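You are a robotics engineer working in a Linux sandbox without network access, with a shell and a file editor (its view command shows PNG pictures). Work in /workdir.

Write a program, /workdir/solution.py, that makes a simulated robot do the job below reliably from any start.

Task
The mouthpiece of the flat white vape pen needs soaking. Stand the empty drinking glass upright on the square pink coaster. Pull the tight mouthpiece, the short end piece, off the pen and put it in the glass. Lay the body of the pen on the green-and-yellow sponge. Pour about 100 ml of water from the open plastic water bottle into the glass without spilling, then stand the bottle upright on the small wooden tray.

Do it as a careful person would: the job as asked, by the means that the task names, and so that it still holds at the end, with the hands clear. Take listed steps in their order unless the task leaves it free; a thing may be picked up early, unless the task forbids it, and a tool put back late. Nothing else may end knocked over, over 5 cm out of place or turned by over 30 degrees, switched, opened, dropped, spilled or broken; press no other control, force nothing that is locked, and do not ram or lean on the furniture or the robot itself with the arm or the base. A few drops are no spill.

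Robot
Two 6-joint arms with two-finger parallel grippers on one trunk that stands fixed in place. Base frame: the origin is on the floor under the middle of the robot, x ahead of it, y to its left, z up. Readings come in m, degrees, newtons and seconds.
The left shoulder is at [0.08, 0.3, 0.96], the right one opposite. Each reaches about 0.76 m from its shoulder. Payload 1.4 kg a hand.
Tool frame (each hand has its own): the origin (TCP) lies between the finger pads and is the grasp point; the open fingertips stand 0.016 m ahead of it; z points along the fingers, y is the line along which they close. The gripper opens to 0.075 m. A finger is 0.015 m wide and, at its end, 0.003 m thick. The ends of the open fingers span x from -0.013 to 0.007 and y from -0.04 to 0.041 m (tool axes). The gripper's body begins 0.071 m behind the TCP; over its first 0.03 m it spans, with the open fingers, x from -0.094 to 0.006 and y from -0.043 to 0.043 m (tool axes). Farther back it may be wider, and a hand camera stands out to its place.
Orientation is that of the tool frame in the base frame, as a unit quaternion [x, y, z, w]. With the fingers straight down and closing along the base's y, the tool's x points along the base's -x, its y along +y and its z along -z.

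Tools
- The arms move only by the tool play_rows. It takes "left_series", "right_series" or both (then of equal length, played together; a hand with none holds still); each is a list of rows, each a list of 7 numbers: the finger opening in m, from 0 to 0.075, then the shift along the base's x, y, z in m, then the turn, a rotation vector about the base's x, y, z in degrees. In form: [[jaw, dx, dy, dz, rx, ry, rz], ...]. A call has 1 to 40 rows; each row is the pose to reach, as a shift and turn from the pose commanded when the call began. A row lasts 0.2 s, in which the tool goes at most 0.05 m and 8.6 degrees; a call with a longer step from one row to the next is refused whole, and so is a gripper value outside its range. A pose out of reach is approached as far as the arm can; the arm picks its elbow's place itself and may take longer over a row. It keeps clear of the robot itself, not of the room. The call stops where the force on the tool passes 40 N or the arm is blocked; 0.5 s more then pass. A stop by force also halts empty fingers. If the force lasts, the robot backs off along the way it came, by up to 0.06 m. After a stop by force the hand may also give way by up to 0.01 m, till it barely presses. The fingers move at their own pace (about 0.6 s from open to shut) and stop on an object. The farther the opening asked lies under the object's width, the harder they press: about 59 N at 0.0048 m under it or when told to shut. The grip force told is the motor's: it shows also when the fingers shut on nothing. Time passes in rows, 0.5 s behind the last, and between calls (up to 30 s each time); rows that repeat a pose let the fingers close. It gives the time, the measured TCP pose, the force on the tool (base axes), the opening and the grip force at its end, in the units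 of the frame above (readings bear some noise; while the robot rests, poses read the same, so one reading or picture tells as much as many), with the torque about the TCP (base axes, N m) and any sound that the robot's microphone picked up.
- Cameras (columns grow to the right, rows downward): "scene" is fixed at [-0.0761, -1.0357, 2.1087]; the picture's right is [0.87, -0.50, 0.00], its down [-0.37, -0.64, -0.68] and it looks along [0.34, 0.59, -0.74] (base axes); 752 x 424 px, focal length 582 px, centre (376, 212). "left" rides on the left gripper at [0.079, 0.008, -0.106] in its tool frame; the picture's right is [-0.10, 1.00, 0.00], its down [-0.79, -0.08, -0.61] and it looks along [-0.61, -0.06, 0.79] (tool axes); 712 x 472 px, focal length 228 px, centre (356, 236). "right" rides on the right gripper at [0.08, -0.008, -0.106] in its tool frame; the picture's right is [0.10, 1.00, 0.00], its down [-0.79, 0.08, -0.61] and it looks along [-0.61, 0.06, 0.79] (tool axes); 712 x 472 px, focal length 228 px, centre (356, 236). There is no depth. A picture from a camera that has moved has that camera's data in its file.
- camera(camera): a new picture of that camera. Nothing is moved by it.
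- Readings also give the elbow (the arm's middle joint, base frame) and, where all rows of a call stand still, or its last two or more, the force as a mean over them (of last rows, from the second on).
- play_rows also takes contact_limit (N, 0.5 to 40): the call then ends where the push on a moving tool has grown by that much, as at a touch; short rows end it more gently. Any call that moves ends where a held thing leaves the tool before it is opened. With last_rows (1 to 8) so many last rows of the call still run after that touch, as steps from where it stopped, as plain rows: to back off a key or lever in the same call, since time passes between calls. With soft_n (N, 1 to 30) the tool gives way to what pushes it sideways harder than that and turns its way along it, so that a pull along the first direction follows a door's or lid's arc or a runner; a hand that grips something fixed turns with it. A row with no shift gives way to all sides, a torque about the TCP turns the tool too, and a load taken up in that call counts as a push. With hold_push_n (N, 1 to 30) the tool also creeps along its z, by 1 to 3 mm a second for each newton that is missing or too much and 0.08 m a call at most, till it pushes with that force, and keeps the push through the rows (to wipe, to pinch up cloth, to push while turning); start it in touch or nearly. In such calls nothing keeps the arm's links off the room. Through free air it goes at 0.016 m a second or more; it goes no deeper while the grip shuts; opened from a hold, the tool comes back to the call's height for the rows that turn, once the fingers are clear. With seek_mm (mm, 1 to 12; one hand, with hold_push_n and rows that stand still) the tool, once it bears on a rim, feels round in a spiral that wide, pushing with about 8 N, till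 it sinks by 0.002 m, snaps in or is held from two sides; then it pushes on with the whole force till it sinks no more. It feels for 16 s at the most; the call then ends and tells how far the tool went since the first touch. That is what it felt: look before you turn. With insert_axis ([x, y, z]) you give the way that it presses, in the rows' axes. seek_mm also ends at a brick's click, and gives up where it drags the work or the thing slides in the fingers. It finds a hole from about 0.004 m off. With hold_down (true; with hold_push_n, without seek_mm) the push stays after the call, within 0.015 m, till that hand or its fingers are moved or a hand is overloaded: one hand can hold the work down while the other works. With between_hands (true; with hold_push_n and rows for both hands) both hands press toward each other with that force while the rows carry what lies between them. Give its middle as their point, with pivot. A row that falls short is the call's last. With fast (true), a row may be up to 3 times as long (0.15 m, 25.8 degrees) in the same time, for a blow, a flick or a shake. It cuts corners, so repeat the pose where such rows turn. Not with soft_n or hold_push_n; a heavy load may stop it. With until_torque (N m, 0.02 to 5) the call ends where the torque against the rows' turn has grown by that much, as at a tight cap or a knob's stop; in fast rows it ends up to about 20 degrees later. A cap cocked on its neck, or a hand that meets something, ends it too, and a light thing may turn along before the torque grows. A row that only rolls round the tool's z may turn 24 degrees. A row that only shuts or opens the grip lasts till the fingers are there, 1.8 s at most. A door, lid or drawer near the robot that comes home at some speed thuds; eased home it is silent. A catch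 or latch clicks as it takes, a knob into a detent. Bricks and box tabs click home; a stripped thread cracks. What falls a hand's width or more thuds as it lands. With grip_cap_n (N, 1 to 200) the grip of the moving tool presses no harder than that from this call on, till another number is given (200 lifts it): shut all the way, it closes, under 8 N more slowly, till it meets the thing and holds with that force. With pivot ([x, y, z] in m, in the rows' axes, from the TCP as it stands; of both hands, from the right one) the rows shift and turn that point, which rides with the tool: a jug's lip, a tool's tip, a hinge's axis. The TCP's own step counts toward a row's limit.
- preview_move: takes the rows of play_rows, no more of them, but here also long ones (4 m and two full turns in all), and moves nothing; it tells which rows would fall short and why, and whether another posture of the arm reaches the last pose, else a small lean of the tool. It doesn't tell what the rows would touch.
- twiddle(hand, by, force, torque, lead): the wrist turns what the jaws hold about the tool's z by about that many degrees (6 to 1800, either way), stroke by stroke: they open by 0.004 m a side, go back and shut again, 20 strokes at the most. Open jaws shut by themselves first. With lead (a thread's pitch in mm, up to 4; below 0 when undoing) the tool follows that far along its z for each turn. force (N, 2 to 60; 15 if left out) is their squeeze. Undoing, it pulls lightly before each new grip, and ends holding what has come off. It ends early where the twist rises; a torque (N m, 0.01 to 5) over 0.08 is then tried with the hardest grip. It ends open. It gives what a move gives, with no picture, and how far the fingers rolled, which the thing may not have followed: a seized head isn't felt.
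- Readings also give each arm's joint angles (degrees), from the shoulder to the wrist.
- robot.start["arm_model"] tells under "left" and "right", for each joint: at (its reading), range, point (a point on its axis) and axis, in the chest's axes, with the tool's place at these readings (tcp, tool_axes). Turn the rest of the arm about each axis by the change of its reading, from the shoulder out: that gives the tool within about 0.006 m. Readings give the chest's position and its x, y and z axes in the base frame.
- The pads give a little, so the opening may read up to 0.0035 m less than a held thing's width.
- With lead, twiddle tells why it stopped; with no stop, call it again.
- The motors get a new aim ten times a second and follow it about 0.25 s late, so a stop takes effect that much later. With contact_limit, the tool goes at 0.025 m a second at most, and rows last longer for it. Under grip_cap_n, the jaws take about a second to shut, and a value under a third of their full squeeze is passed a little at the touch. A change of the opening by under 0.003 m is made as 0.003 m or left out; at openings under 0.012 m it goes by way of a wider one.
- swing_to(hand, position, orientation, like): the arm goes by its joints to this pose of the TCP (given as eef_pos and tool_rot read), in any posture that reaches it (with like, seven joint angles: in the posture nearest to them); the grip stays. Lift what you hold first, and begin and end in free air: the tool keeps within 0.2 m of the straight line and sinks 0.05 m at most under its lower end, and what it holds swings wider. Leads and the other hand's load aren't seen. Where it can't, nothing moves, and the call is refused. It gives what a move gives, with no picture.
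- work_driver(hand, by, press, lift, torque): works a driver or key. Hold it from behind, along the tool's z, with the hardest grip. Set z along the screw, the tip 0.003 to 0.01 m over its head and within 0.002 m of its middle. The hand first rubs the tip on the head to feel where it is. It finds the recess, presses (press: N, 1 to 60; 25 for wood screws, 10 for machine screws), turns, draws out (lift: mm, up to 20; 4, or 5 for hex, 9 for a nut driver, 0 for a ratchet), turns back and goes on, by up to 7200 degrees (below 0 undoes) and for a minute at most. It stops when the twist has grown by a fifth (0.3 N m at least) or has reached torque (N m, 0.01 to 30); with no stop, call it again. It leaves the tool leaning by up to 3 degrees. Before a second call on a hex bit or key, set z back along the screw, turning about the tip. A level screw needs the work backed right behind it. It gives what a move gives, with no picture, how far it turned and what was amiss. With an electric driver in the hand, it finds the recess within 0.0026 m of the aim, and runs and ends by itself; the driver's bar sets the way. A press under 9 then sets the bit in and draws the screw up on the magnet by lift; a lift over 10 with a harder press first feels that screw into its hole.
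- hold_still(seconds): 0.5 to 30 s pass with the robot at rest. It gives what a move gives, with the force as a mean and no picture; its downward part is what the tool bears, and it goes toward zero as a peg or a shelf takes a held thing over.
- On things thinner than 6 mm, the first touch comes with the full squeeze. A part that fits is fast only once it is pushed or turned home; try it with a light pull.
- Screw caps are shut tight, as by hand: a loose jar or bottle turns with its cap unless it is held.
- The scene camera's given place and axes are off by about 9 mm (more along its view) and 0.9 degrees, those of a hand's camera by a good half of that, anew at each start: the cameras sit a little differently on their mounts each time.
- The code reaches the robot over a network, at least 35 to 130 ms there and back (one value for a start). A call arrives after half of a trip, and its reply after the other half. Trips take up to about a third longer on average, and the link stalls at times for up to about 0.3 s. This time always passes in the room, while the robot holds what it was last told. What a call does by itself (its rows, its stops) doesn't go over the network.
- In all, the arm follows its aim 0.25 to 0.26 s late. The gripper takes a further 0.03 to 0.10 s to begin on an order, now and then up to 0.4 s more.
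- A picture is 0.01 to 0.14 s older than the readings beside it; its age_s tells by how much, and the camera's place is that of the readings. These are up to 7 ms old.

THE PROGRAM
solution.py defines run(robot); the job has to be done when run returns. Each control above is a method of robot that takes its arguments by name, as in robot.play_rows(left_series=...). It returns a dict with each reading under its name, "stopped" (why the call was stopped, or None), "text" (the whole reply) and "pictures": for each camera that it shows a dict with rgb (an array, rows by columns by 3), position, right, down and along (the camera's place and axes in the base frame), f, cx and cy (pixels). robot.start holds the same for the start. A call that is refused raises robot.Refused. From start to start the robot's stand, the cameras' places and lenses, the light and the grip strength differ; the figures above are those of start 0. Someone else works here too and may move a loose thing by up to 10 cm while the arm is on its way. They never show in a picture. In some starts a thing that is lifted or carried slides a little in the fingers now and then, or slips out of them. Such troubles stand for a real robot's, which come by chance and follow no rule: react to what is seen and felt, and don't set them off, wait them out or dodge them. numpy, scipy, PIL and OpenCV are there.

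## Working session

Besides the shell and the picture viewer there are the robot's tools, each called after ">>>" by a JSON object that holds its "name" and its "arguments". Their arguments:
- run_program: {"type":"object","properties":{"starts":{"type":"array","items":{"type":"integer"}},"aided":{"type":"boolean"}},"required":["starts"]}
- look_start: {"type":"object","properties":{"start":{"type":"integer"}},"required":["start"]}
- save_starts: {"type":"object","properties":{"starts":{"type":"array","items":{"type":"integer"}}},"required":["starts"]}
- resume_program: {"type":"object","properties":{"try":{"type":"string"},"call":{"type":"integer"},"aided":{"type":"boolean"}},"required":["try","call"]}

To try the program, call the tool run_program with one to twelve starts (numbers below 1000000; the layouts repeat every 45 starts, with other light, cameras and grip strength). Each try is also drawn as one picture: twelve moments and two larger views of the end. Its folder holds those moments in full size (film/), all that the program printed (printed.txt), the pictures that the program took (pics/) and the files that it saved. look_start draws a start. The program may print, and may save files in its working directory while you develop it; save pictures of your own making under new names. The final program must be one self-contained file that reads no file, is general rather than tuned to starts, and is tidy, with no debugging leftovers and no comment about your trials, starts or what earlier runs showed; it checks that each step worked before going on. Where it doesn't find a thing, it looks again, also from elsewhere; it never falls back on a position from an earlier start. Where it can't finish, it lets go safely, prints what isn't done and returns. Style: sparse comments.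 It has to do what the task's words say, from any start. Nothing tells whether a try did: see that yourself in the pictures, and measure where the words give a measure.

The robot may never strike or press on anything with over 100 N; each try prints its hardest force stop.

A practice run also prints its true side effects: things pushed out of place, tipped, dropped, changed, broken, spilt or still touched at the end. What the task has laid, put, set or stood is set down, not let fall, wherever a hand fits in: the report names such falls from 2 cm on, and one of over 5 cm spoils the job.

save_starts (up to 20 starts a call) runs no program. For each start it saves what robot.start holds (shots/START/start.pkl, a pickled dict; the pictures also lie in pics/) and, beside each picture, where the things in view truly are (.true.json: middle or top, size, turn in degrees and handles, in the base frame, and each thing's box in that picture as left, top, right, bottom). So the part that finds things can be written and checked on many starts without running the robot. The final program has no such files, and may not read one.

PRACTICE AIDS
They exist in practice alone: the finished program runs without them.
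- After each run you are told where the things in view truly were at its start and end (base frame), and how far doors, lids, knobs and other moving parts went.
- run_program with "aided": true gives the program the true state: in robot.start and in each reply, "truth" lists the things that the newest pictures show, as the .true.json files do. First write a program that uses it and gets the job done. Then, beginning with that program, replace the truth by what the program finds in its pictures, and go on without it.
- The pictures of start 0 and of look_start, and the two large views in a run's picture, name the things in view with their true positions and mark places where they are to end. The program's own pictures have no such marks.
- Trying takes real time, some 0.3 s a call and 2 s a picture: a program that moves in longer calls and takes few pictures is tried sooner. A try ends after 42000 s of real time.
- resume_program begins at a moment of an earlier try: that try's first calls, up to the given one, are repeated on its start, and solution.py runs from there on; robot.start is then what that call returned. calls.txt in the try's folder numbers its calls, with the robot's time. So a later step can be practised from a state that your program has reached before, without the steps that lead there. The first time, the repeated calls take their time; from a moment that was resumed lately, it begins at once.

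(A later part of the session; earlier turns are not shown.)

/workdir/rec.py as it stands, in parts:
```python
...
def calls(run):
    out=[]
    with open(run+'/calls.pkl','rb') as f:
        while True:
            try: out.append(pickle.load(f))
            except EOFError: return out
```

```bash
cd /workdir && cat p5_cell.py p6_job.py devrun.py build.sh lv.py t16.py
```

```text
# ---------------------------------------------------------------- moving among the things

# Poses for the survey, left hand then right: x, y, z, yaw, pitch, roll. Both hands visit the two in the middle.
SURVEY = [((0.36, 0.30, 1.02, 0, 15, 0), (0.36, -0.30, 1.02, 0, 15, 0)),
          ((0.48, 0.42, 1.02, 15, 30, 35), (0.48, 0.00, 1.04, 0, 40, 0)),
          ((0.32, 0.38, 1.06, -15, 25, -30), (0.38, 0.00, 1.02, 0, 20, 0)),
          ((0.40, 0.30, 0.96, -15, 8, 0), (0.44, -0.14, 1.02, 20, 25, 25)),
          ((0.52, 0.28, 1.06, -15, 50, 0), (0.52, -0.28, 1.06, 15, 50, 0)),
          ((0.48, 0.00, 1.04, 0, 40, 0), (0.48, -0.42, 1.02, -15, 30, -35)),
          ((0.38, 0.00, 1.02, 0, 20, 0), (0.32, -0.38, 1.06, 15, 25, 30)),
          ((0.28, 0.16, 1.02, -20, 8, 20), (0.28, -0.16, 1.02, 20, 8, -20)),
          ((0.42, 0.24, 1.00, -35, 22, 0), (0.42, -0.28, 1.02, 35, 22, 0))]


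def hand_balls(opening):
    """Balls (x, y, z, radius in tool axes) that cover the hand and its camera."""
    finger = [(0, 1, 12, 4), (-3, 3, -2, 8), (-18, 2, -4, 6), (-2, 7, -22, 10), (-32, 4, -22, 8), (-4, 14, -44, 14), (-48, 6, -42, 12)]
    balls = [(x, side * (500 * opening + y), z, r) for x, y, z, r in finger for side in (1, -1)]
    balls += [(x, y, -80, 19) for x in (-78, -45, -10) for y in (-32, 0, 32)]
    balls += [(-45, 0, z, 40) for z in (-120, -160, -200)] + [(80, 0, -106, 22), (40, 0, -130, 20)]
    return np.array(balls) / 1000


def backed(T, distance):
    return shifted(T, -distance * T[:3, 2])


class Cell:
    """Knows where the things are, and takes the hands to them."""

    def __init__(self, robot):
        self.rig = Rig(robot)
        self.left, self.right = self.rig.arms
        self.where = {}
        self.load = {arm: np.zeros((0, 4)) for arm in self.rig.arms}

    def survey(self):
        views = [self.rig.look(arm) for arm in self.rig.arms]
        for pair in SURVEY:
            self.rig.move({arm: pose(p[:3], facing(*p[3:])) for arm, p in zip(self.rig.arms, pair)})
            views += [self.rig.look(arm) for arm in self.rig.arms]
        points, error = calibrate(self.rig.arms, views)
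        self.table = table_height(points)
        self.clutter = dark_clutter(views, self.table)
        for thing in THINGS:
            place = thing.find(views, [0.58, 0, self.table], [0.25, 0.55])
            if place is not None:
                self.where[thing] = place
                if thing.height > 0.02:
                    self.clutter = self.clutter[np.linalg.norm(self.clutter - place[:3, 3], axis=1) > 0.07]
        return views, error

    def obstacles(self, arm, skip):
        other = self.right if arm is self.left else self.left
        balls = np.vstack([hand_balls(other.opening), self.load[other]])
        shell = (balls[:, None, :3] + balls[:, None, 3:] * np.vstack([np.eye(3), -np.eye(3)])).reshape(-1, 3)
        return cKDTree(np.vstack([self.clutter] + [apply(other.pose, shell)] * (other not in skip)
                                 + [apply(T, thing.bulk) for thing, T in self.where.items() if thing not in skip]))

    def room(self, tree, balls, poses):
        """For each pose, how far the balls stay from all else; what rides at the fingers may come down to the table."""
        centres = np.array([apply(T, balls[:, :3]) for T in poses])
        above = np.where((balls[:, 2] < -0.06) & (np.abs(balls[:, 0]) > 0.005), centres[..., 2] - self.table, 1)
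        return (np.minimum(tree.query(centres, distance_upper_bound=0.1)[0], above) - balls[:, 3]).min(1)

    def choose(self, arm, options, opening, skip=(), wanted=0.02):
        """The first of the options (lists of poses) that leaves the hand and the joints room, or else the roomiest."""
        tree, balls = self.obstacles(arm, skip), np.vstack([hand_balls(opening), self.load[arm]])
        best, chosen = 0, None
        for option in options:
            merit = min(1, (self.room(tree, balls, option).min() + 0.004) / wanted)
            if merit > best:
                merit = min(merit, arm.slack(*option) / 8)
            if merit > best:
                best, chosen = merit + 0.03, option
            if best >= 1:
                break
        if chosen is None:
            raise Failed(f'the {arm.name} hand has no room or reach')
        return chosen

    def travel(self, arm, goal, skip=(), speed=0.12):
        """Go to a pose by the shortest way that keeps clear."""
        tree, balls = self.obstacles(arm, skip), np.vstack([hand_balls(max(arm.opening, arm.jaw)), self.load[arm]])
        start, ahead = arm.pose, level(arm.bearing(goal[:3, 3]))
        ends = self.room(tree, balls, [start, goal]) - 0.003
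        detours = [up * Z - back * ahead + aside * np.cross(Z, ahead) for up in (0, 0.03, 0.06, 0.1, 0.15, 0.2)
                   for back in (0, 0.06, 0.12) for aside in (0, 0.06, -0.06)]
        routes = [route for d in sorted(detours, key=np.linalg.norm)
                  for route in ([shifted(blend(start, goal, 0.5), d)], [shifted(start, d), shifted(goal, d)])]
        best, chosen = -np.inf, None
        for route in routes:
            stops = [start, *route, goal]
            poses = [blend(A, B, share) for A, B in zip(stops, stops[1:]) for share in np.linspace(0, 1, 12)]
            wanted = np.min([[0.03] * len(poses)] + [[end + 0.25 * gap(T, E)[0] for T in poses]
                                                     for end, E in zip(ends, (start, goal))], 0)
            merit = (self.room(tree, balls, poses) - wanted).min()
            if merit > best + 0.002 and arm.slack(*poses[5::6]) > 0:
                best, chosen = merit, route
            if best >= -0.002:
                break
        if best < -0.028:
            raise Failed(f'the {arm.name} hand finds no free way')
        self.go(arm, chosen + [goal], speed=speed)

    def go(self, arm, route, exact=False, **options):
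        """Move through free air; any stop calls for a new attempt."""
        stop = (self.rig.settle(arm, route, **options) if exact else self.rig.move({arm: route}, **options))
        if stop:
            raise Retry(f'the {arm.name} arm was stopped: {stop}')

    def glance(self, arm, thing):
        """Take a picture and tell whether the thing is still about where it was."""
        old = self.where[thing]
        place = thing.find([self.rig.look(arm)], old[:3, 3], [0.12, 0.12], [old])
        if place is None or gap(place, old)[0] > 0.012 or abs(wrap(heading(place[:3, 0]) - heading(old[:3, 0]), thing.period or 360)) > 15:
            return False
        self.where[thing] = place
        return True

    def search(self, arm, thing):
        """Look for a thing from several sides: round its last place first, then all over this arm's part of the table."""
        spots = [self.where[thing][:3, 3]] if thing in self.where else []
        spots += [np.array([0.55, arm.side * y, self.table]) for y in (0.25, 0.05, 0.42)]
        for spot in spots:
            views = []
            for swing, rise in ((-30, 0), (30, 0), (0, 0.04)):
                aims = ([backed(pose(spot + 0.6 * thing.height * Z, facing(arm.bearing(spot) + swing * share, pitch)), far + rise)]
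                        for far in (0.16, 0.2, 0.25) for pitch in (20, 30, 40, 50) for share in (1, 0.5))
                self.travel(arm, self.choose(arm, aims, arm.opening, wanted=0.07)[0])
                views.append(self.rig.look(arm))
            place = thing.find(views, np.r_[spot[:2], self.table], [0.18, 0.18])
            if place is not None:
                self.where[thing] = place
                return
        raise Failed(f'the {thing.name} is not to be seen')

    def approach(self, arm, thing, plan, skip=()):
        """Go through the planned poses, looking at each; start anew if the thing has moved. Gives the last pose."""
        for _ in range(5):
            if thing not in self.where:
                self.search(arm, thing)
            *stations, last = plan()
            planned = self.where[thing][:3, 3]
            for number, station in enumerate(stations):
                station = shifted(station, self.where[thing][:3, 3] - planned)
                if number:
                    self.go(arm, station, speed=0.08)
                else:
                    self.travel(arm, station, skip)
                if not self.glance(arm, thing):
                    self.search(arm, thing)
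                    break
            else:
                return shifted(last, self.where[thing][:3, 3] - planned)
        raise Failed(f'the {thing.name} does not stay in sight')

    def lower(self, arm, goal):
        """Go down to about a pose, until something bears the hand or its load."""
        self.go(arm, shifted(goal, 0.007 * Z), exact=True, speed=0.06)
        for depth in (0.001, 0.004, 0.007, 0.01):
            self.go(arm, shifted(goal, -depth * Z), speed=0.02)
            if arm.pose[2, 3] > goal[2, 3] - depth + 0.0025:
                break

    def park(self, arm):
        self.travel(arm, pose([0.36, 0.3 * arm.side, self.table + 0.24], facing(0, 18)))


# ---------------------------------------------------------------- the job

SWINGS = (0, 15, -15, 30, -30, 45, -45, 60, -60)
BOTTLE_GRIP = 0.085
LIP = 0.21


def balls_round(T, heights, radius):
    return np.c_[apply(T, np.outer(heights, Z)), radius(np.array(heights))]


def spun(T, point, degrees):
    """A pose turned about the upright through a point."""
    return pose(point, turn(Z, degrees)) @ pose(-point) @ T


class Job(Cell):

    def places_for(self, arm, hold, target, rises):
        """Options that stand a round thing, held like this, upright at a point."""
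        T = pose(target) @ inv(hold)
        for swing in SWINGS:
            goal = spun(T, target, arm.bearing(target) + swing - heading(np.cross(T[:3, 1], Z)))
            yield [shifted(goal, rise * Z) for rise in rises] + [goal]

    def move_glass(self):
        arm = self.right

        def grasps():
            rim, coaster = self.where[GLASS][:3, 3] + 0.092 * Z, self.where[COASTER][:3, 3] + 0.092 * Z
            for pitch, swing, side in itertools.product((30, 36, 42, 48, 54), SWINGS[:5], (1, -1)):
                grip = pose([-0.005, side * 0.038, -0.012], turn(X, -4 * side) @ facing(0, pitch))
                there = pose(coaster + 0.04 * Z, turn(Z, arm.bearing(coaster))) @ grip
                grasp = pose(rim, turn(Z, arm.bearing(rim) + swing)) @ grip
                yield [there, backed(grasp, 0.13), shifted(backed(grasp, 0.03), 0.025 * Z), grasp]

        self.rig.grip(arm, 0.04)
        grasp = self.approach(arm, GLASS, lambda: self.choose(arm, grasps(), 0.04, [GLASS])[1:])
        self.go(arm, grasp, exact=True, speed=0.06)
        self.rig.look(arm)
        hold = inv(arm.pose) @ self.where[GLASS]
        self.rig.grip(arm, 0, 30)
        self.load[arm] = balls_round(hold, [0.035, 0.055], glass_radius)
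        del self.where[GLASS]
        self.go(arm, [arm.pose, shifted(arm.pose, 0.025 * Z)], speed=0.06, pushes={arm: 2.5 * Z})
        self.rig.look(arm)
        top = self.where[COASTER][:3, 3] + 0.004 * Z
        above, goal = self.choose(arm, self.places_for(arm, hold, top, [0.025]), arm.opening, [COASTER])
        self.travel(arm, above, [COASTER], speed=0.08)
        self.rig.look(arm)
        self.lower(arm, goal)
        self.where[GLASS] = pose((arm.pose @ hold)[:3, 3])
        self.release(arm, 0.03)
        self.go(arm, [shifted(backed(arm.pose, 0.03), 0.025 * Z), backed(arm.pose, 0.13)], speed=0.08)
        self.glance(arm, GLASS)

    def release(self, arm, jaw):
        if arm.push.any():
            self.rig.move({arm: arm.pose}, pushes={arm: np.zeros(3)})
        self.rig.grip(arm, jaw)
        self.load[arm] = np.zeros((0, 4))

    def pick_pen(self):
        arm = self.left

        def grasps():
            for pitch, back in itertools.product((28, 22, 35, 15), (0.036, 0.028, 0.046)):
                grasp = self.where[PEN] @ pose([-back, 0, 0.017], facing(0, pitch))
                yield [backed(grasp, 0.13), backed(grasp, 0.05), grasp]

        self.rig.grip(arm, 0.04)
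        self.approach(arm, PEN, lambda: self.choose(arm, grasps(), 0.04, [PEN]))
        self.lower(arm, self.choose(arm, grasps(), 0.04, [PEN])[-1])
        self.rig.look(arm)
        self.pen = inv(arm.pose) @ self.where[PEN]
        self.pen[1, 3] = 0
        self.rig.grip(arm, 0)
        del self.where[PEN]
        self.go(arm, backed(arm.pose, 0.04), speed=0.06)
        self.rig.look(arm)

    def pull_mouthpiece(self):
        left, right = self.rig.arms
        meeting = pose([0.45, -0.06, self.table + 0.15], turn(Z, -112) @ turn(Y, -28) @ turn(X, 32))
        end_on = pose([0.023, 0, 0.006], np.transpose([-Y, Z, -X]))
        self.rig.grip(right, 0.04)
        self.travel(right, backed(meeting @ end_on, 0.12))
        self.travel(left, meeting @ inv(self.pen))
        for distance in (0.1, 0.04, 0):
            self.go(right, backed(left.pose @ self.pen @ end_on, distance), exact=True, speed=0.06)
            self.rig.look(right)
            self.rig.look(left)
        self.rig.grip(right, 0)
        self.rig.look(right)
        axis = (left.pose @ self.pen)[:3, 0]
        held = {left: left.pose, right: right.pose}
        span = (right.pose - left.pose)[:3, 3] @ axis
        for force in range(3, 46, 3):
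            stop = self.rig.move(held, pushes={left: -force * axis, right: force * axis})
            if stop or (right.pose - left.pose)[:3, 3] @ axis > span + 0.015:
                break
        self.rig.move({arm: arm.pose for arm in held}, pushes={arm: np.zeros(3) for arm in held}) if stop else None
        self.rig.look(right)
        self.rig.look(left)


def run(robot):
    job = Job(robot)
    job.survey()
    job.move_glass()
    job.pick_pen()
    job.pull_mouthpiece()
"""Development only: runs main.run with logging."""
import sys,time,traceback,pickle,numpy as np
import main as m
from rec import Rec
np.set_printoptions(precision=1,suppress=True,linewidth=200)
def fmt(T): return '(%.0f %.0f %.0f h%.0f)'%(*(1000*T[:3,3]),m.heading(T[:3,0]))
def go(robot,body=None):
    R=Rec(robot); f=open('log.txt','w'); VIEWS=[]; S={}
    def log(*a): print(f'[{R.n}]',*a,file=f,flush=True)
    m.log=log
    def wrap(cls,name,after):
        old=getattr(cls,name)
        def new(self,*a,**k):
            r=old(self,*a,**k); after(self,r,*a,**k); return r
        setattr(cls,name,new)
    Q=[]
    wrap(m.Thing,'fit',lambda s,r,*a,**k:Q.append(round(float(r[1]),2)))
    def found(s,r,views,*a,**k): log('find',s.name,len(views),None if r is None else fmt(r),sorted(Q)[::-1][:4]); Q.clear()
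    wrap(m.Thing,'find',found)
    def looked(s,v,arm): v.n=R.n; VIEWS.append(v)
    wrap(m.Rig,'look',looked)
    def moved(s,r,routes,**k):
        if not hasattr(S.get('job'),'table'): return
        for arm,g in routes.items():
            n=len(g) if isinstance(g,list) else 1; g=g[-1] if isinstance(g,list) else g
            log('move',arm.name[0],n,(1000*arm.pose[:3,3]).round(),'off',1000*(arm.pose-g)[:3,3],'%.1f'%m.gap(arm.pose,g)[1],'F',arm.force.round(),'o%.1f'%(1000*arm.opening),'t%.0f'%s.time,(r or '')[:150])
    wrap(m.Rig,'move',moved)
    wrap(m.Rig,'grip',lambda s,r,arm,*a,**k:log('grip',arm.name[0],a,'o%.1f'%(1000*arm.opening),(1000*arm.pose[:3,3]).round(),'F',arm.force.round()))
    wrap(m.Cell,'__init__',lambda s,r,*a:S.update(job=s))
    oc=m.calibrate
    def cal(arms,views):
        r=oc(arms,views); log('cal',len(r[0]),round(r[1],2),[np.degrees(a.offset) for a in arms]); return r
    m.calibrate=cal
    try: (body or m.run)(R)
    except Exception: log(traceback.format_exc()); print(traceback.format_exc()[-600:])
    for v in VIEWS:
        for k in('rgb','shade','tint','free'): v.__dict__.pop(k,None)
    j=S['job']; j.rig.robot=None
    pickle.dump((j.rig.arms,VIEWS,{t.name:T for t,T in j.where.items()},{k:v for k,v in j.__dict__.items() if isinstance(v,(float,np.ndarray))}),open('views.pkl','wb'))
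cd /workdir; cat p[0-9]_*.py > main.py
"""load the views of a dev run"""
import main as m, pickle, glob, cv2, numpy as np, sys
np.set_printoptions(precision=2,suppress=True,linewidth=170)
from show import grid
def load(run):
    arms,V,where,extra=pickle.load(open(run+'/views.pkl','rb'))
    files=[f for f in sorted(glob.glob(run+'/pics/*.png'),key=lambda f:int(f.split('/')[-1].split('_')[0])) if '/000_' not in f and 'scene' not in f]
    out={}
    for v,f in zip(V,files):
        class A: pass
        arm=v.arm; keep=arm.q,arm.opening; arm.q,arm.opening=v.q,v.opening
        w=m.View(arm,dict(rgb=cv2.imread(f)[...,::-1].copy(),f=v.f,cx=v.centre[0]+.5,cy=v.centre[1]+.5)); arm.q,arm.opening=keep
        w.camera,w.tool,w.n=v.camera,v.tool,v.n; out[v.n]=w
    return arms,out,where,extra
if __name__=='__main__':
    arms,V,where,extra=load(sys.argv[1]); print(list(V)[20:])
    idx=[int(a) for a in sys.argv[2].split(',')]; idx=[list(V)[i] if i<0 else i for i in idx]
    grid([V[i].rgb[::-1,::-1] for i in idx],cols=int(sys.argv[3]),scale=float(sys.argv[4]),labels=[f'{i} {V[i].arm.name}' for i in idx])
from lv import *
arms,V,where,extra=load('runs/013_start3')
def crop(v,mid,r,pts=(),S=520,gain=1,gamma=1):
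    k=S/2/r; M=np.array([[-k,0,S/2+k*mid[0]],[0,-k,S/2+k*mid[1]]]); im=cv2.warpAffine(v.rgb,M,(S,S),flags=cv2.INTER_CUBIC); im=np.uint8(np.clip(255*gain*(im/255)**gamma,0,255))
    for P in pts:
        for p in v.project(P)@M[:,:2].T+M[:,2]: cv2.circle(im,tuple(np.round(p).astype(int)),1,(255,0,0),-1)
    return im
if __name__=='__main__':
  L=V[85].tool; F=[m.apply(L,m.along(m.finger_outline(s,.0211),5)[0]) for s in(1,-1)]
  pen=L@extra['pen']; box=m.apply(pen,m.lattice([-.083,0,.025],[-.011,.011],[0,.012]).reshape(-1,3))
  grid([crop(V[84],V[84].project(m.apply(L,[-.02,0,-.03])),110,F+[box],gamma=.55),crop(V[85],V[85].project(L[:3,3]),80,[box],gamma=.7),crop(V[92],V[92].project(V[92].tool[:3,3]),60,gamma=.6)],cols=3)
```

View /workdir/v/m.png

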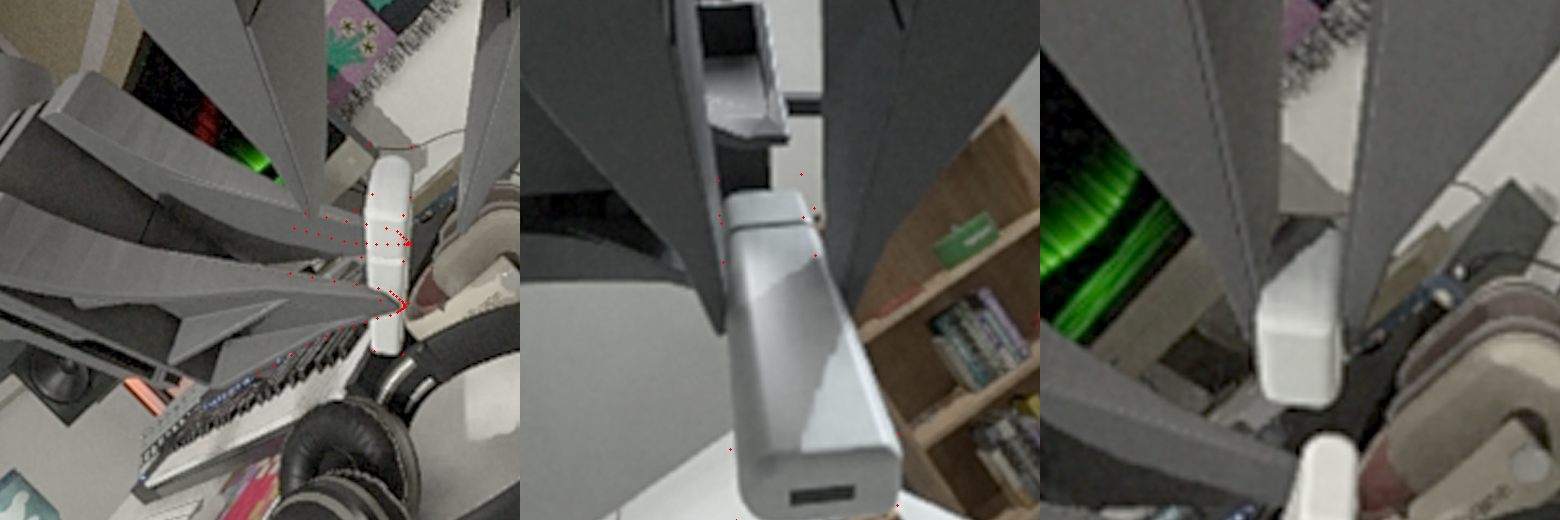

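```bash
cd /workdir && cat runs/013_start3/log.txt | cut -c1-200 | tail -70; ls runs runs/013_start3; cat show.py rec.py sol_dev.py k2.py
```

```text
[29] cal 404 0.28 [array([-0.1,  0.1, -0.3, -6.3, -1.6, -0.6]), array([ 0.5,  0. , -0.3, -0.6,  1.8, -2.7])]
[29] find coaster 20 (609 -100 749 h0) [0.74, 0.13, 0.12]
[29] find sponge 20 (447 -91 749 h91) [0.49, 0.37, 0.36]
[29] find tray 20 (478 -351 749 h0) [0.59, 0.39, 0.31]
[29] find glass 20 (480 -221 749 h0) [0.61, 0.08, 0.06]
[29] find bottle 20 (623 -262 749 h0) [0.46, 0.18, 0.12]
[29] find pen 20 (497 265 749 h-21) [0.71, 0.68, 0.55, 0.21]
[30] grip r (0.04,) o40.1 [ 423. -281. 1021.] F [-3.  1. -2.]
[31] move r 2 [ 401. -188.  941.] off [-2.1  0.9 -0.5] 0.2 F [-4. -2. -1.] o40.1 t41 
[32] find glass 1 (478 -221 749 h0) [0.73, 0.73, 0.09, 0.07]
[33] move r 1 [ 449. -184.  882.] off [-1.5  0.6  1.7] 0.4 F [-8. -3. -0.] o40.1 t43 
[34] find glass 1 (527 -255 749 h0) [0.58, 0.16, 0.1, 0.01]
[35] move r 2 [ 428. -203.  954.] off [ 1.8 -0.7 -0.2] 0.5 F [-8. -3. -3.] o40.1 t46 
[37] move r 2 [ 437. -254.  954.] off [0.4 2.3 0.3] 0.2 F [-4.  1. -2.] o40.1 t49 
[39] move r 2 [ 411. -234.  992.] off [-0.  -0.7  0.8] 0.4 F [ 0. -1. -3.] o40.1 t52 
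[40] find glass 3 (533 -260 749 h0) [0.51, 0.16, 0.12]
[41] move r 2 [ 459. -220.  940.] off [-0.   0.1 -1.8] 0.3 F [ 1. -1.  2.] o40.1 t54 
[42] find glass 1 (533 -259 749 h0) [0.68, 0.68, 0.15, 0.14]
[43] move r 1 [ 510. -221.  881.] off [0.3 0.1 1.5] 0.4 F [-6. -0.  0.] o40.1 t56 
[44] find glass 1 (534 -261 749 h0) [0.79, 0.79, 0.18, 0.13]
[45] move r 1 [ 526. -223.  829.] off [ 0.7  0.6 -0.5] 0.5 F [-0.  1.  3.] o40.1 t58 
[47] grip r (0, 30) o5.4 [ 525. -222.  827.] F [-2.  0.  1.]
[48] move r 2 [ 524. -223.  851.] off [-1.3 -0.8 -0.4] 0.3 F [-0.  0. -6.] o5.4 t63 
[50] move r 2 [590. -63. 863.] off [-1.5  3.   5.5] 0.7 F [-9. -4. -3.] o5.1 t67 
[52] move r 1 [591. -66. 840.] off [-0.3 -0.9  0.8] 0.3 F [-1.  0. -1.] o5.1 t68 
[53] move r 1 [592. -65. 831.] off [ 0.5  0.3 -0.2] 0.4 F [3. 1. 1.] o5.1 t70 
[54] move r 1 [593. -67. 832.] off [ 0.9 -1.3  3.5] 0.2 F [ 8.  5. -0.] o5.1 t70 
[55] move r 1 [592. -67. 832.] off [-0.4 -0.2 -0.6] 0.4 F [4. 2. 0.] o5.1 t72 
[56] grip r (0.03,) o29.9 [593. -67. 832.] F [-2. -1.  0.]
[57] move r 2 [530. -82. 934.] off [ 2.2  0.2 -9. ] 0.8 F [7. 3. 0.] o29.9 t76 
[58] find glass 1 (608 -101 753 h0) [0.72, 0.72, 0.13, 0.13]
[59] grip l (0.04,) o40.1 [ 423.  240. 1010.] F [-4.  0. -2.]
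[60] move l 2 [403. 298. 880.] off [-3.1 -1.6 -1. ] 0.5 F [-1. -1.  2.] o40.1 t79 
[61] find pen 1 (497 266 749 h-22) [0.75, 0.75, 0.72, 0.68]
[62] move l 1 [441. 285. 811.] off [ 0.  -1.6  0.8] 0.1 F [-6.  1.  1.] o40.1 t82 
[63] find pen 1 (498 264 749 h-22) [0.72, 0.72, 0.68, 0.59]
[64] move l 1 [464. 278. 773.] off [-0.3  0.5  0.2] 0.4 F [-3.  1.  1.] o40.1 t84 
[65] move l 1 [466. 276. 765.] off [ 1.7 -1.1  0.1] 0.4 F [-2.  1.  1.] o40.1 t85 
[66] move l 1 [465. 277. 765.] off [ 1.  -0.7  2.6] 0.1 F [2. 0. 5.] o40.1 t86 
[68] grip l (0,) o21.1 [465. 276. 765.] F [1. 0. 4.]
[69] move l 1 [444. 286. 795.] off [-4.2  2.7 -5.2] 1.0 F [ 4. -1. -1.] o21.1 t89 
[71] grip r (0.04,) o40.1 [527. -83. 933.] F [ 0. -0. -1.]
[72] move r 2 [ 403. -176.  975.] off [ 2.2 -2.3  4.8] 1.0 F [ 3. -2. -0.] o40.1 t94 
[73] move l 2 [457. -24. 895.] off [ 1.3 -1.1  0.9] 0.2 F [-4.  2. -0.] o21.1 t99 
[74] move r 1 [ 406. -156.  960.] off [-2.1  3.  -1.5] 0.5 F [ 0. -2.  3.] o40.1 t100 
[75] move r 1 [ 410. -160.  960.] off [ 1.6 -1.9 -1.3] 0.4 F [-3.  2. -2.] o40.1 t101 
[76] move r 1 [ 408. -157.  964.] off [-0.1  1.5  2. ] 0.5 F [ 3. -0.  2.] o40.1 t102 
[77] move r 1 [ 409. -159.  961.] off [ 1.  -0.7 -0.6] 0.4 F [-4.  2. -1.] o40.1 t104 
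[80] move r 1 [ 427. -109.  934.] off [-1.3  0.6  0.3] 0.2 F [-5. -1. -1.] o40.1 t106 
[83] move r 1 [442. -77. 916.] off [ 0.4 -0.4  0.3] 0.2 F [-4. -2.  1.] o40.1 t107 
[86] grip r (0,) o11.2 [443. -77. 915.] F [-3. -1.  1.]
[88] move l 1 [460. -22. 896.] off [ 2.6  2.5 -0.1] 0.5 F [-1. -0.  3.] o21.1 t111 
[88] move r 1 [445. -78. 916.] off [ 1.9 -1.4  0.6] 0.4 F [-2.  1. -0.] o11.2 t111 
[89] move l 1 [459. -21. 894.] off [ 1.6  3.3 -1.9] 0.7 F [-1. -3.  2.] o21.1 t112 
[89] move r 1 [443. -79. 915.] off [-0.3 -1.9 -0.7] 0.5 F [ 6.  3. -3.] o11.2 t112 
[90] move l 1 [459. -20. 893.] off [ 1.7  3.6 -2.3] 1.1 F [-4. -3.  2.] o21.1 t114 
[90] move r 1 [443. -79. 915.] off [-0.2 -2.1 -0.5] 0.6 F [-1.  3. -4.] o11.2 t114 
[91] move l 1 [477.  17. 874.] off [ 19.2  40.9 -21.5] 10.0 F [0. 0. 2.] o21.1 t115 
[91] move r 1 [444. -83. 920.] off [ 0.9 -6.7  4.9] 0.8 F [ 4.  1. -2.] o11.2 t115 
runs:
004_start0
005_start2
005_start3
006_start3
007_start3
008_start2
009_start0
009_start1
009_start11
009_start37
009_start6
009_start7
010_start14
010_start2
010_start23
010_start3
011_start2
012_start2
012_start7
013_start3

runs/013_start3:
calls.pkl
calls.txt
film
film.png
log.txt
pics
printed.txt
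solution.py
views.pkl
import pickle,sys,numpy as np,cv2
def grid(ims,cols=2,scale=1,out='v/m.png',labels=None):
    ims=[cv2.resize(np.ascontiguousarray(i),None,fx=scale,fy=scale,interpolation=cv2.INTER_CUBIC if scale>1 else cv2.INTER_AREA) for i in ims]
    H=max(i.shape[0] for i in ims);W=max(i.shape[1] for i in ims)
    M=np.zeros((H*((len(ims)+cols-1)//cols),W*cols,3),np.uint8)
    for k,i in enumerate(ims):
        if i.ndim==2: i=np.dstack([i]*3)
        i=i.copy()
        if labels: cv2.putText(i,str(labels[k]),(4,14),0,0.45,(255,255,0),1)
        M[k//cols*H:k//cols*H+i.shape[0],k%cols*W:k%cols*W+i.shape[1]]=i
    cv2.imwrite('/workdir/'+out,M[...,::-1])
if __name__=='__main__':
    L=pickle.load(open(sys.argv[1]+'/log.pkl','rb'))['log']
    idx=[int(a) for a in sys.argv[2].split(',')]
    grid([L[i]['pic']['rgb'][::-1,::-1] if L[i]['cam']!='scene' else L[i]['pic']['rgb'] for i in idx],cols=int(sys.argv[3]) if len(sys.argv)>3 else 2,scale=float(sys.argv[4]) if len(sys.argv)>4 else 1,labels=[f"{i} {L[i]['cam']} {L[i]['tag']}" for i in idx])
import pickle
class Rec:
    """Development only: logs every call and reply."""
    def __init__(s,robot):
        s._r=robot; s.start=robot.start; s.Refused=robot.Refused; s.f=open('calls.pkl','wb'); s.n=0; s._put('start',{},robot.start)
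    def _put(s,n,kw,r):
        r=dict(r); r['pictures']={c:{k:v for k,v in p.items() if k!='rgb'} for c,p in r.get('pictures',{}).items()}
        pickle.dump((s.n,n,kw,r),s.f); s.f.flush()
    def __getattr__(s,n):
        def f(**kw):
            s.n+=1; r=getattr(s._r,n)(**kw); s._put(n,kw,r); return r
        return f
def calls(run):
    out=[]
    with open(run+'/calls.pkl','rb') as f:
        while True:
            try: out.append(pickle.load(f))
            except EOFError: return out
import sys; sys.path.insert(0,'/workdir')
import devrun
def run(robot): devrun.go(robot)
from off import *; import itertools
from main import *
st=pickle.load(open('shots/3/start.pkl','rb')); L,R=Arm('left',st),Arm('right',st)
L.actual=L.chain;R.actual=R.chain
print(np.degrees(L.range).T)
HL=pose([-.035,0,.009],facing(0,28))
pts=np.array([(.08,0,-.106),(-.094,.05,-.061),(-.094,-.05,-.061),(0,.06,-.05),(0,-.06,-.05),(-.045,0,-.2)])
res=[]
for p in ([.45,-.06,.90],):
 for yaw,up,spin in itertools.product(range(-150,-29,15),range(-15,76,15),range(-90,91,22)):
    P=pose(p,turn(Z,yaw)@turn(Y,-up)@turn(X,spin)); TL=P@HL; sl=L.slack(TL)
    if sl<8: continue
    for s,phi in itertools.product((1,-1),(-20,0,20)):
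        TR=P@pose([.007,0,0],turn(Z,phi))@pose([.016,0,0],np.array([np.cross(s*Z,-X),s*Z,-X]).T)
        low=min(apply(TL,pts)[:,2].min(),apply(TR,pts)[:,2].min())
        if low<.84: continue
        sr=R.slack(TR,shifted(TR,.07*P[:3,0]))
        if sr>8: res.append((round(min(sl,sr)),yaw,up,spin,s,phi,round(sl),round(sr),round(low,3),np.degrees(L.solve(L.chain,TL,L.home)[0]).round().tolist(),np.degrees(R.solve(R.chain,TR,R.home)[0]).round().tolist()))
for r in sorted(res)[::-1][:22]: print(r)
```

View /workdir/start0/pics/000_scene.png

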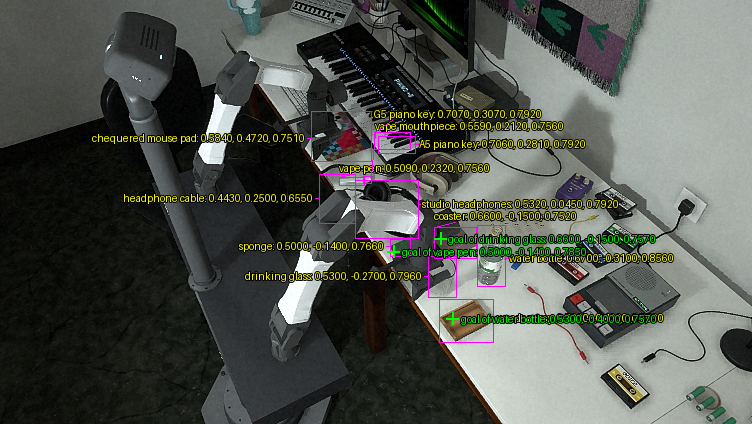

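View /workdir/runs/013_start3/film.png

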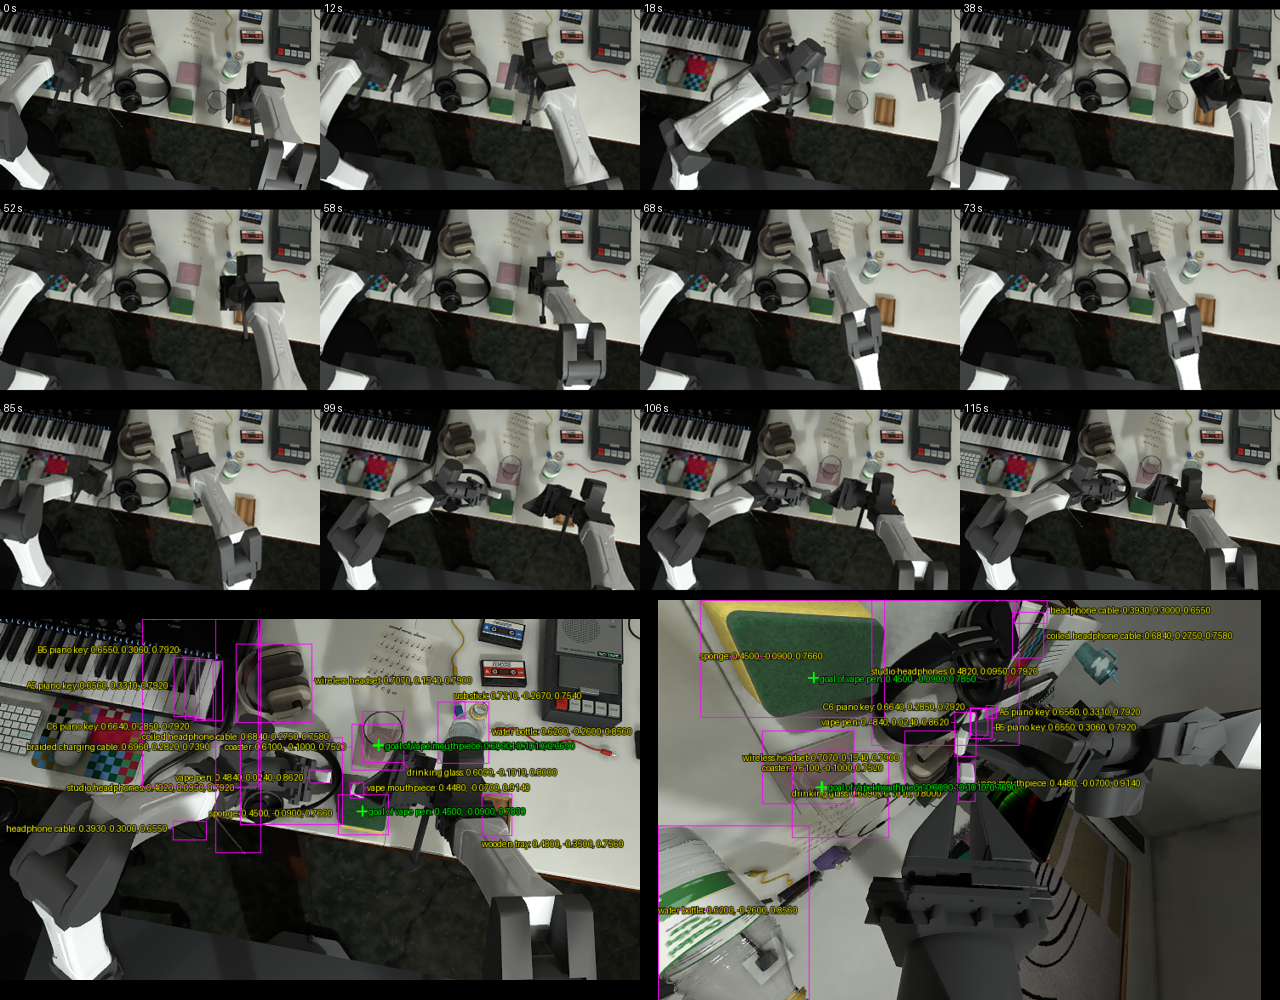

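```bash
cd /workdir && python lv.py runs/013_start3 84,85,87,92,93,70 3 0.8; tail -12 runs/013_start3/calls.txt | cut -c1-250; python -c "
from rec import calls
c=calls('runs/013_start3')
print(c[91][3]['text'][:1800])
"
```

```text
[32, 34, 36, 38, 40, 42, 44, 46, 49, 51, 58, 61, 63, 67, 70, 78, 79, 81, 82, 84, 85, 87, 92, 93]
82 105.8 s camera
83 107.4 s play_rows
84 107.5 s camera
85 107.5 s camera
86 108.9 s play_rows
87 109.0 s camera
88 110.6 s play_rows
89 112.2 s play_rows
90 113.7 s play_rows
91 115.3 s play_rows
92 115.4 s camera
93 115.5 s camera
time_s: 115.3
left_eef_pos: [0.488, 0.0222, 0.8561]
left_tool_rot: [0.69, 0.57, -0.18, 0.409]
left_ft_force: [0.1, 0.2, 2.0]
left_wrist_torque: [-0.13, 0.01, -0.06]
left_opening: 0.0211
left_grasp_force: 50.5
left_joint angles: [25.2, 32.1, 0.0, 105.5, 1.2, 52.9, -61.3]
left_elbow: [0.2052, 0.232, 1.1842]
right_eef_pos: [0.4436, -0.0863, 0.9235]
right_tool_rot: [-0.052, 0.849, 0.476, 0.224]
right_ft_force: [3.7, 1.1, -1.5]
right_wrist_torque: [-0.06, -0.07, -0.07]
right_opening: 0.0112
right_grasp_force: 50.1
right_joint angles: [10.7, 20.2, 0.0, 117.6, -4.9, 40.9, 26.3]
right_elbow: [0.1691, -0.2791, 1.208]
left joints allow a turn about the tool's z of: [50.0, -180.0]
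right joints allow a turn about the tool's z of: [90.0, -150.0]
chest position: [0.0001, -0.0001, 0.9599]
chest axes: [[1.0, 0.0, 0.0], [0.0, 1.0, -0.0001], [0.0, 0.0001, 1.0]]
heard: pop
```

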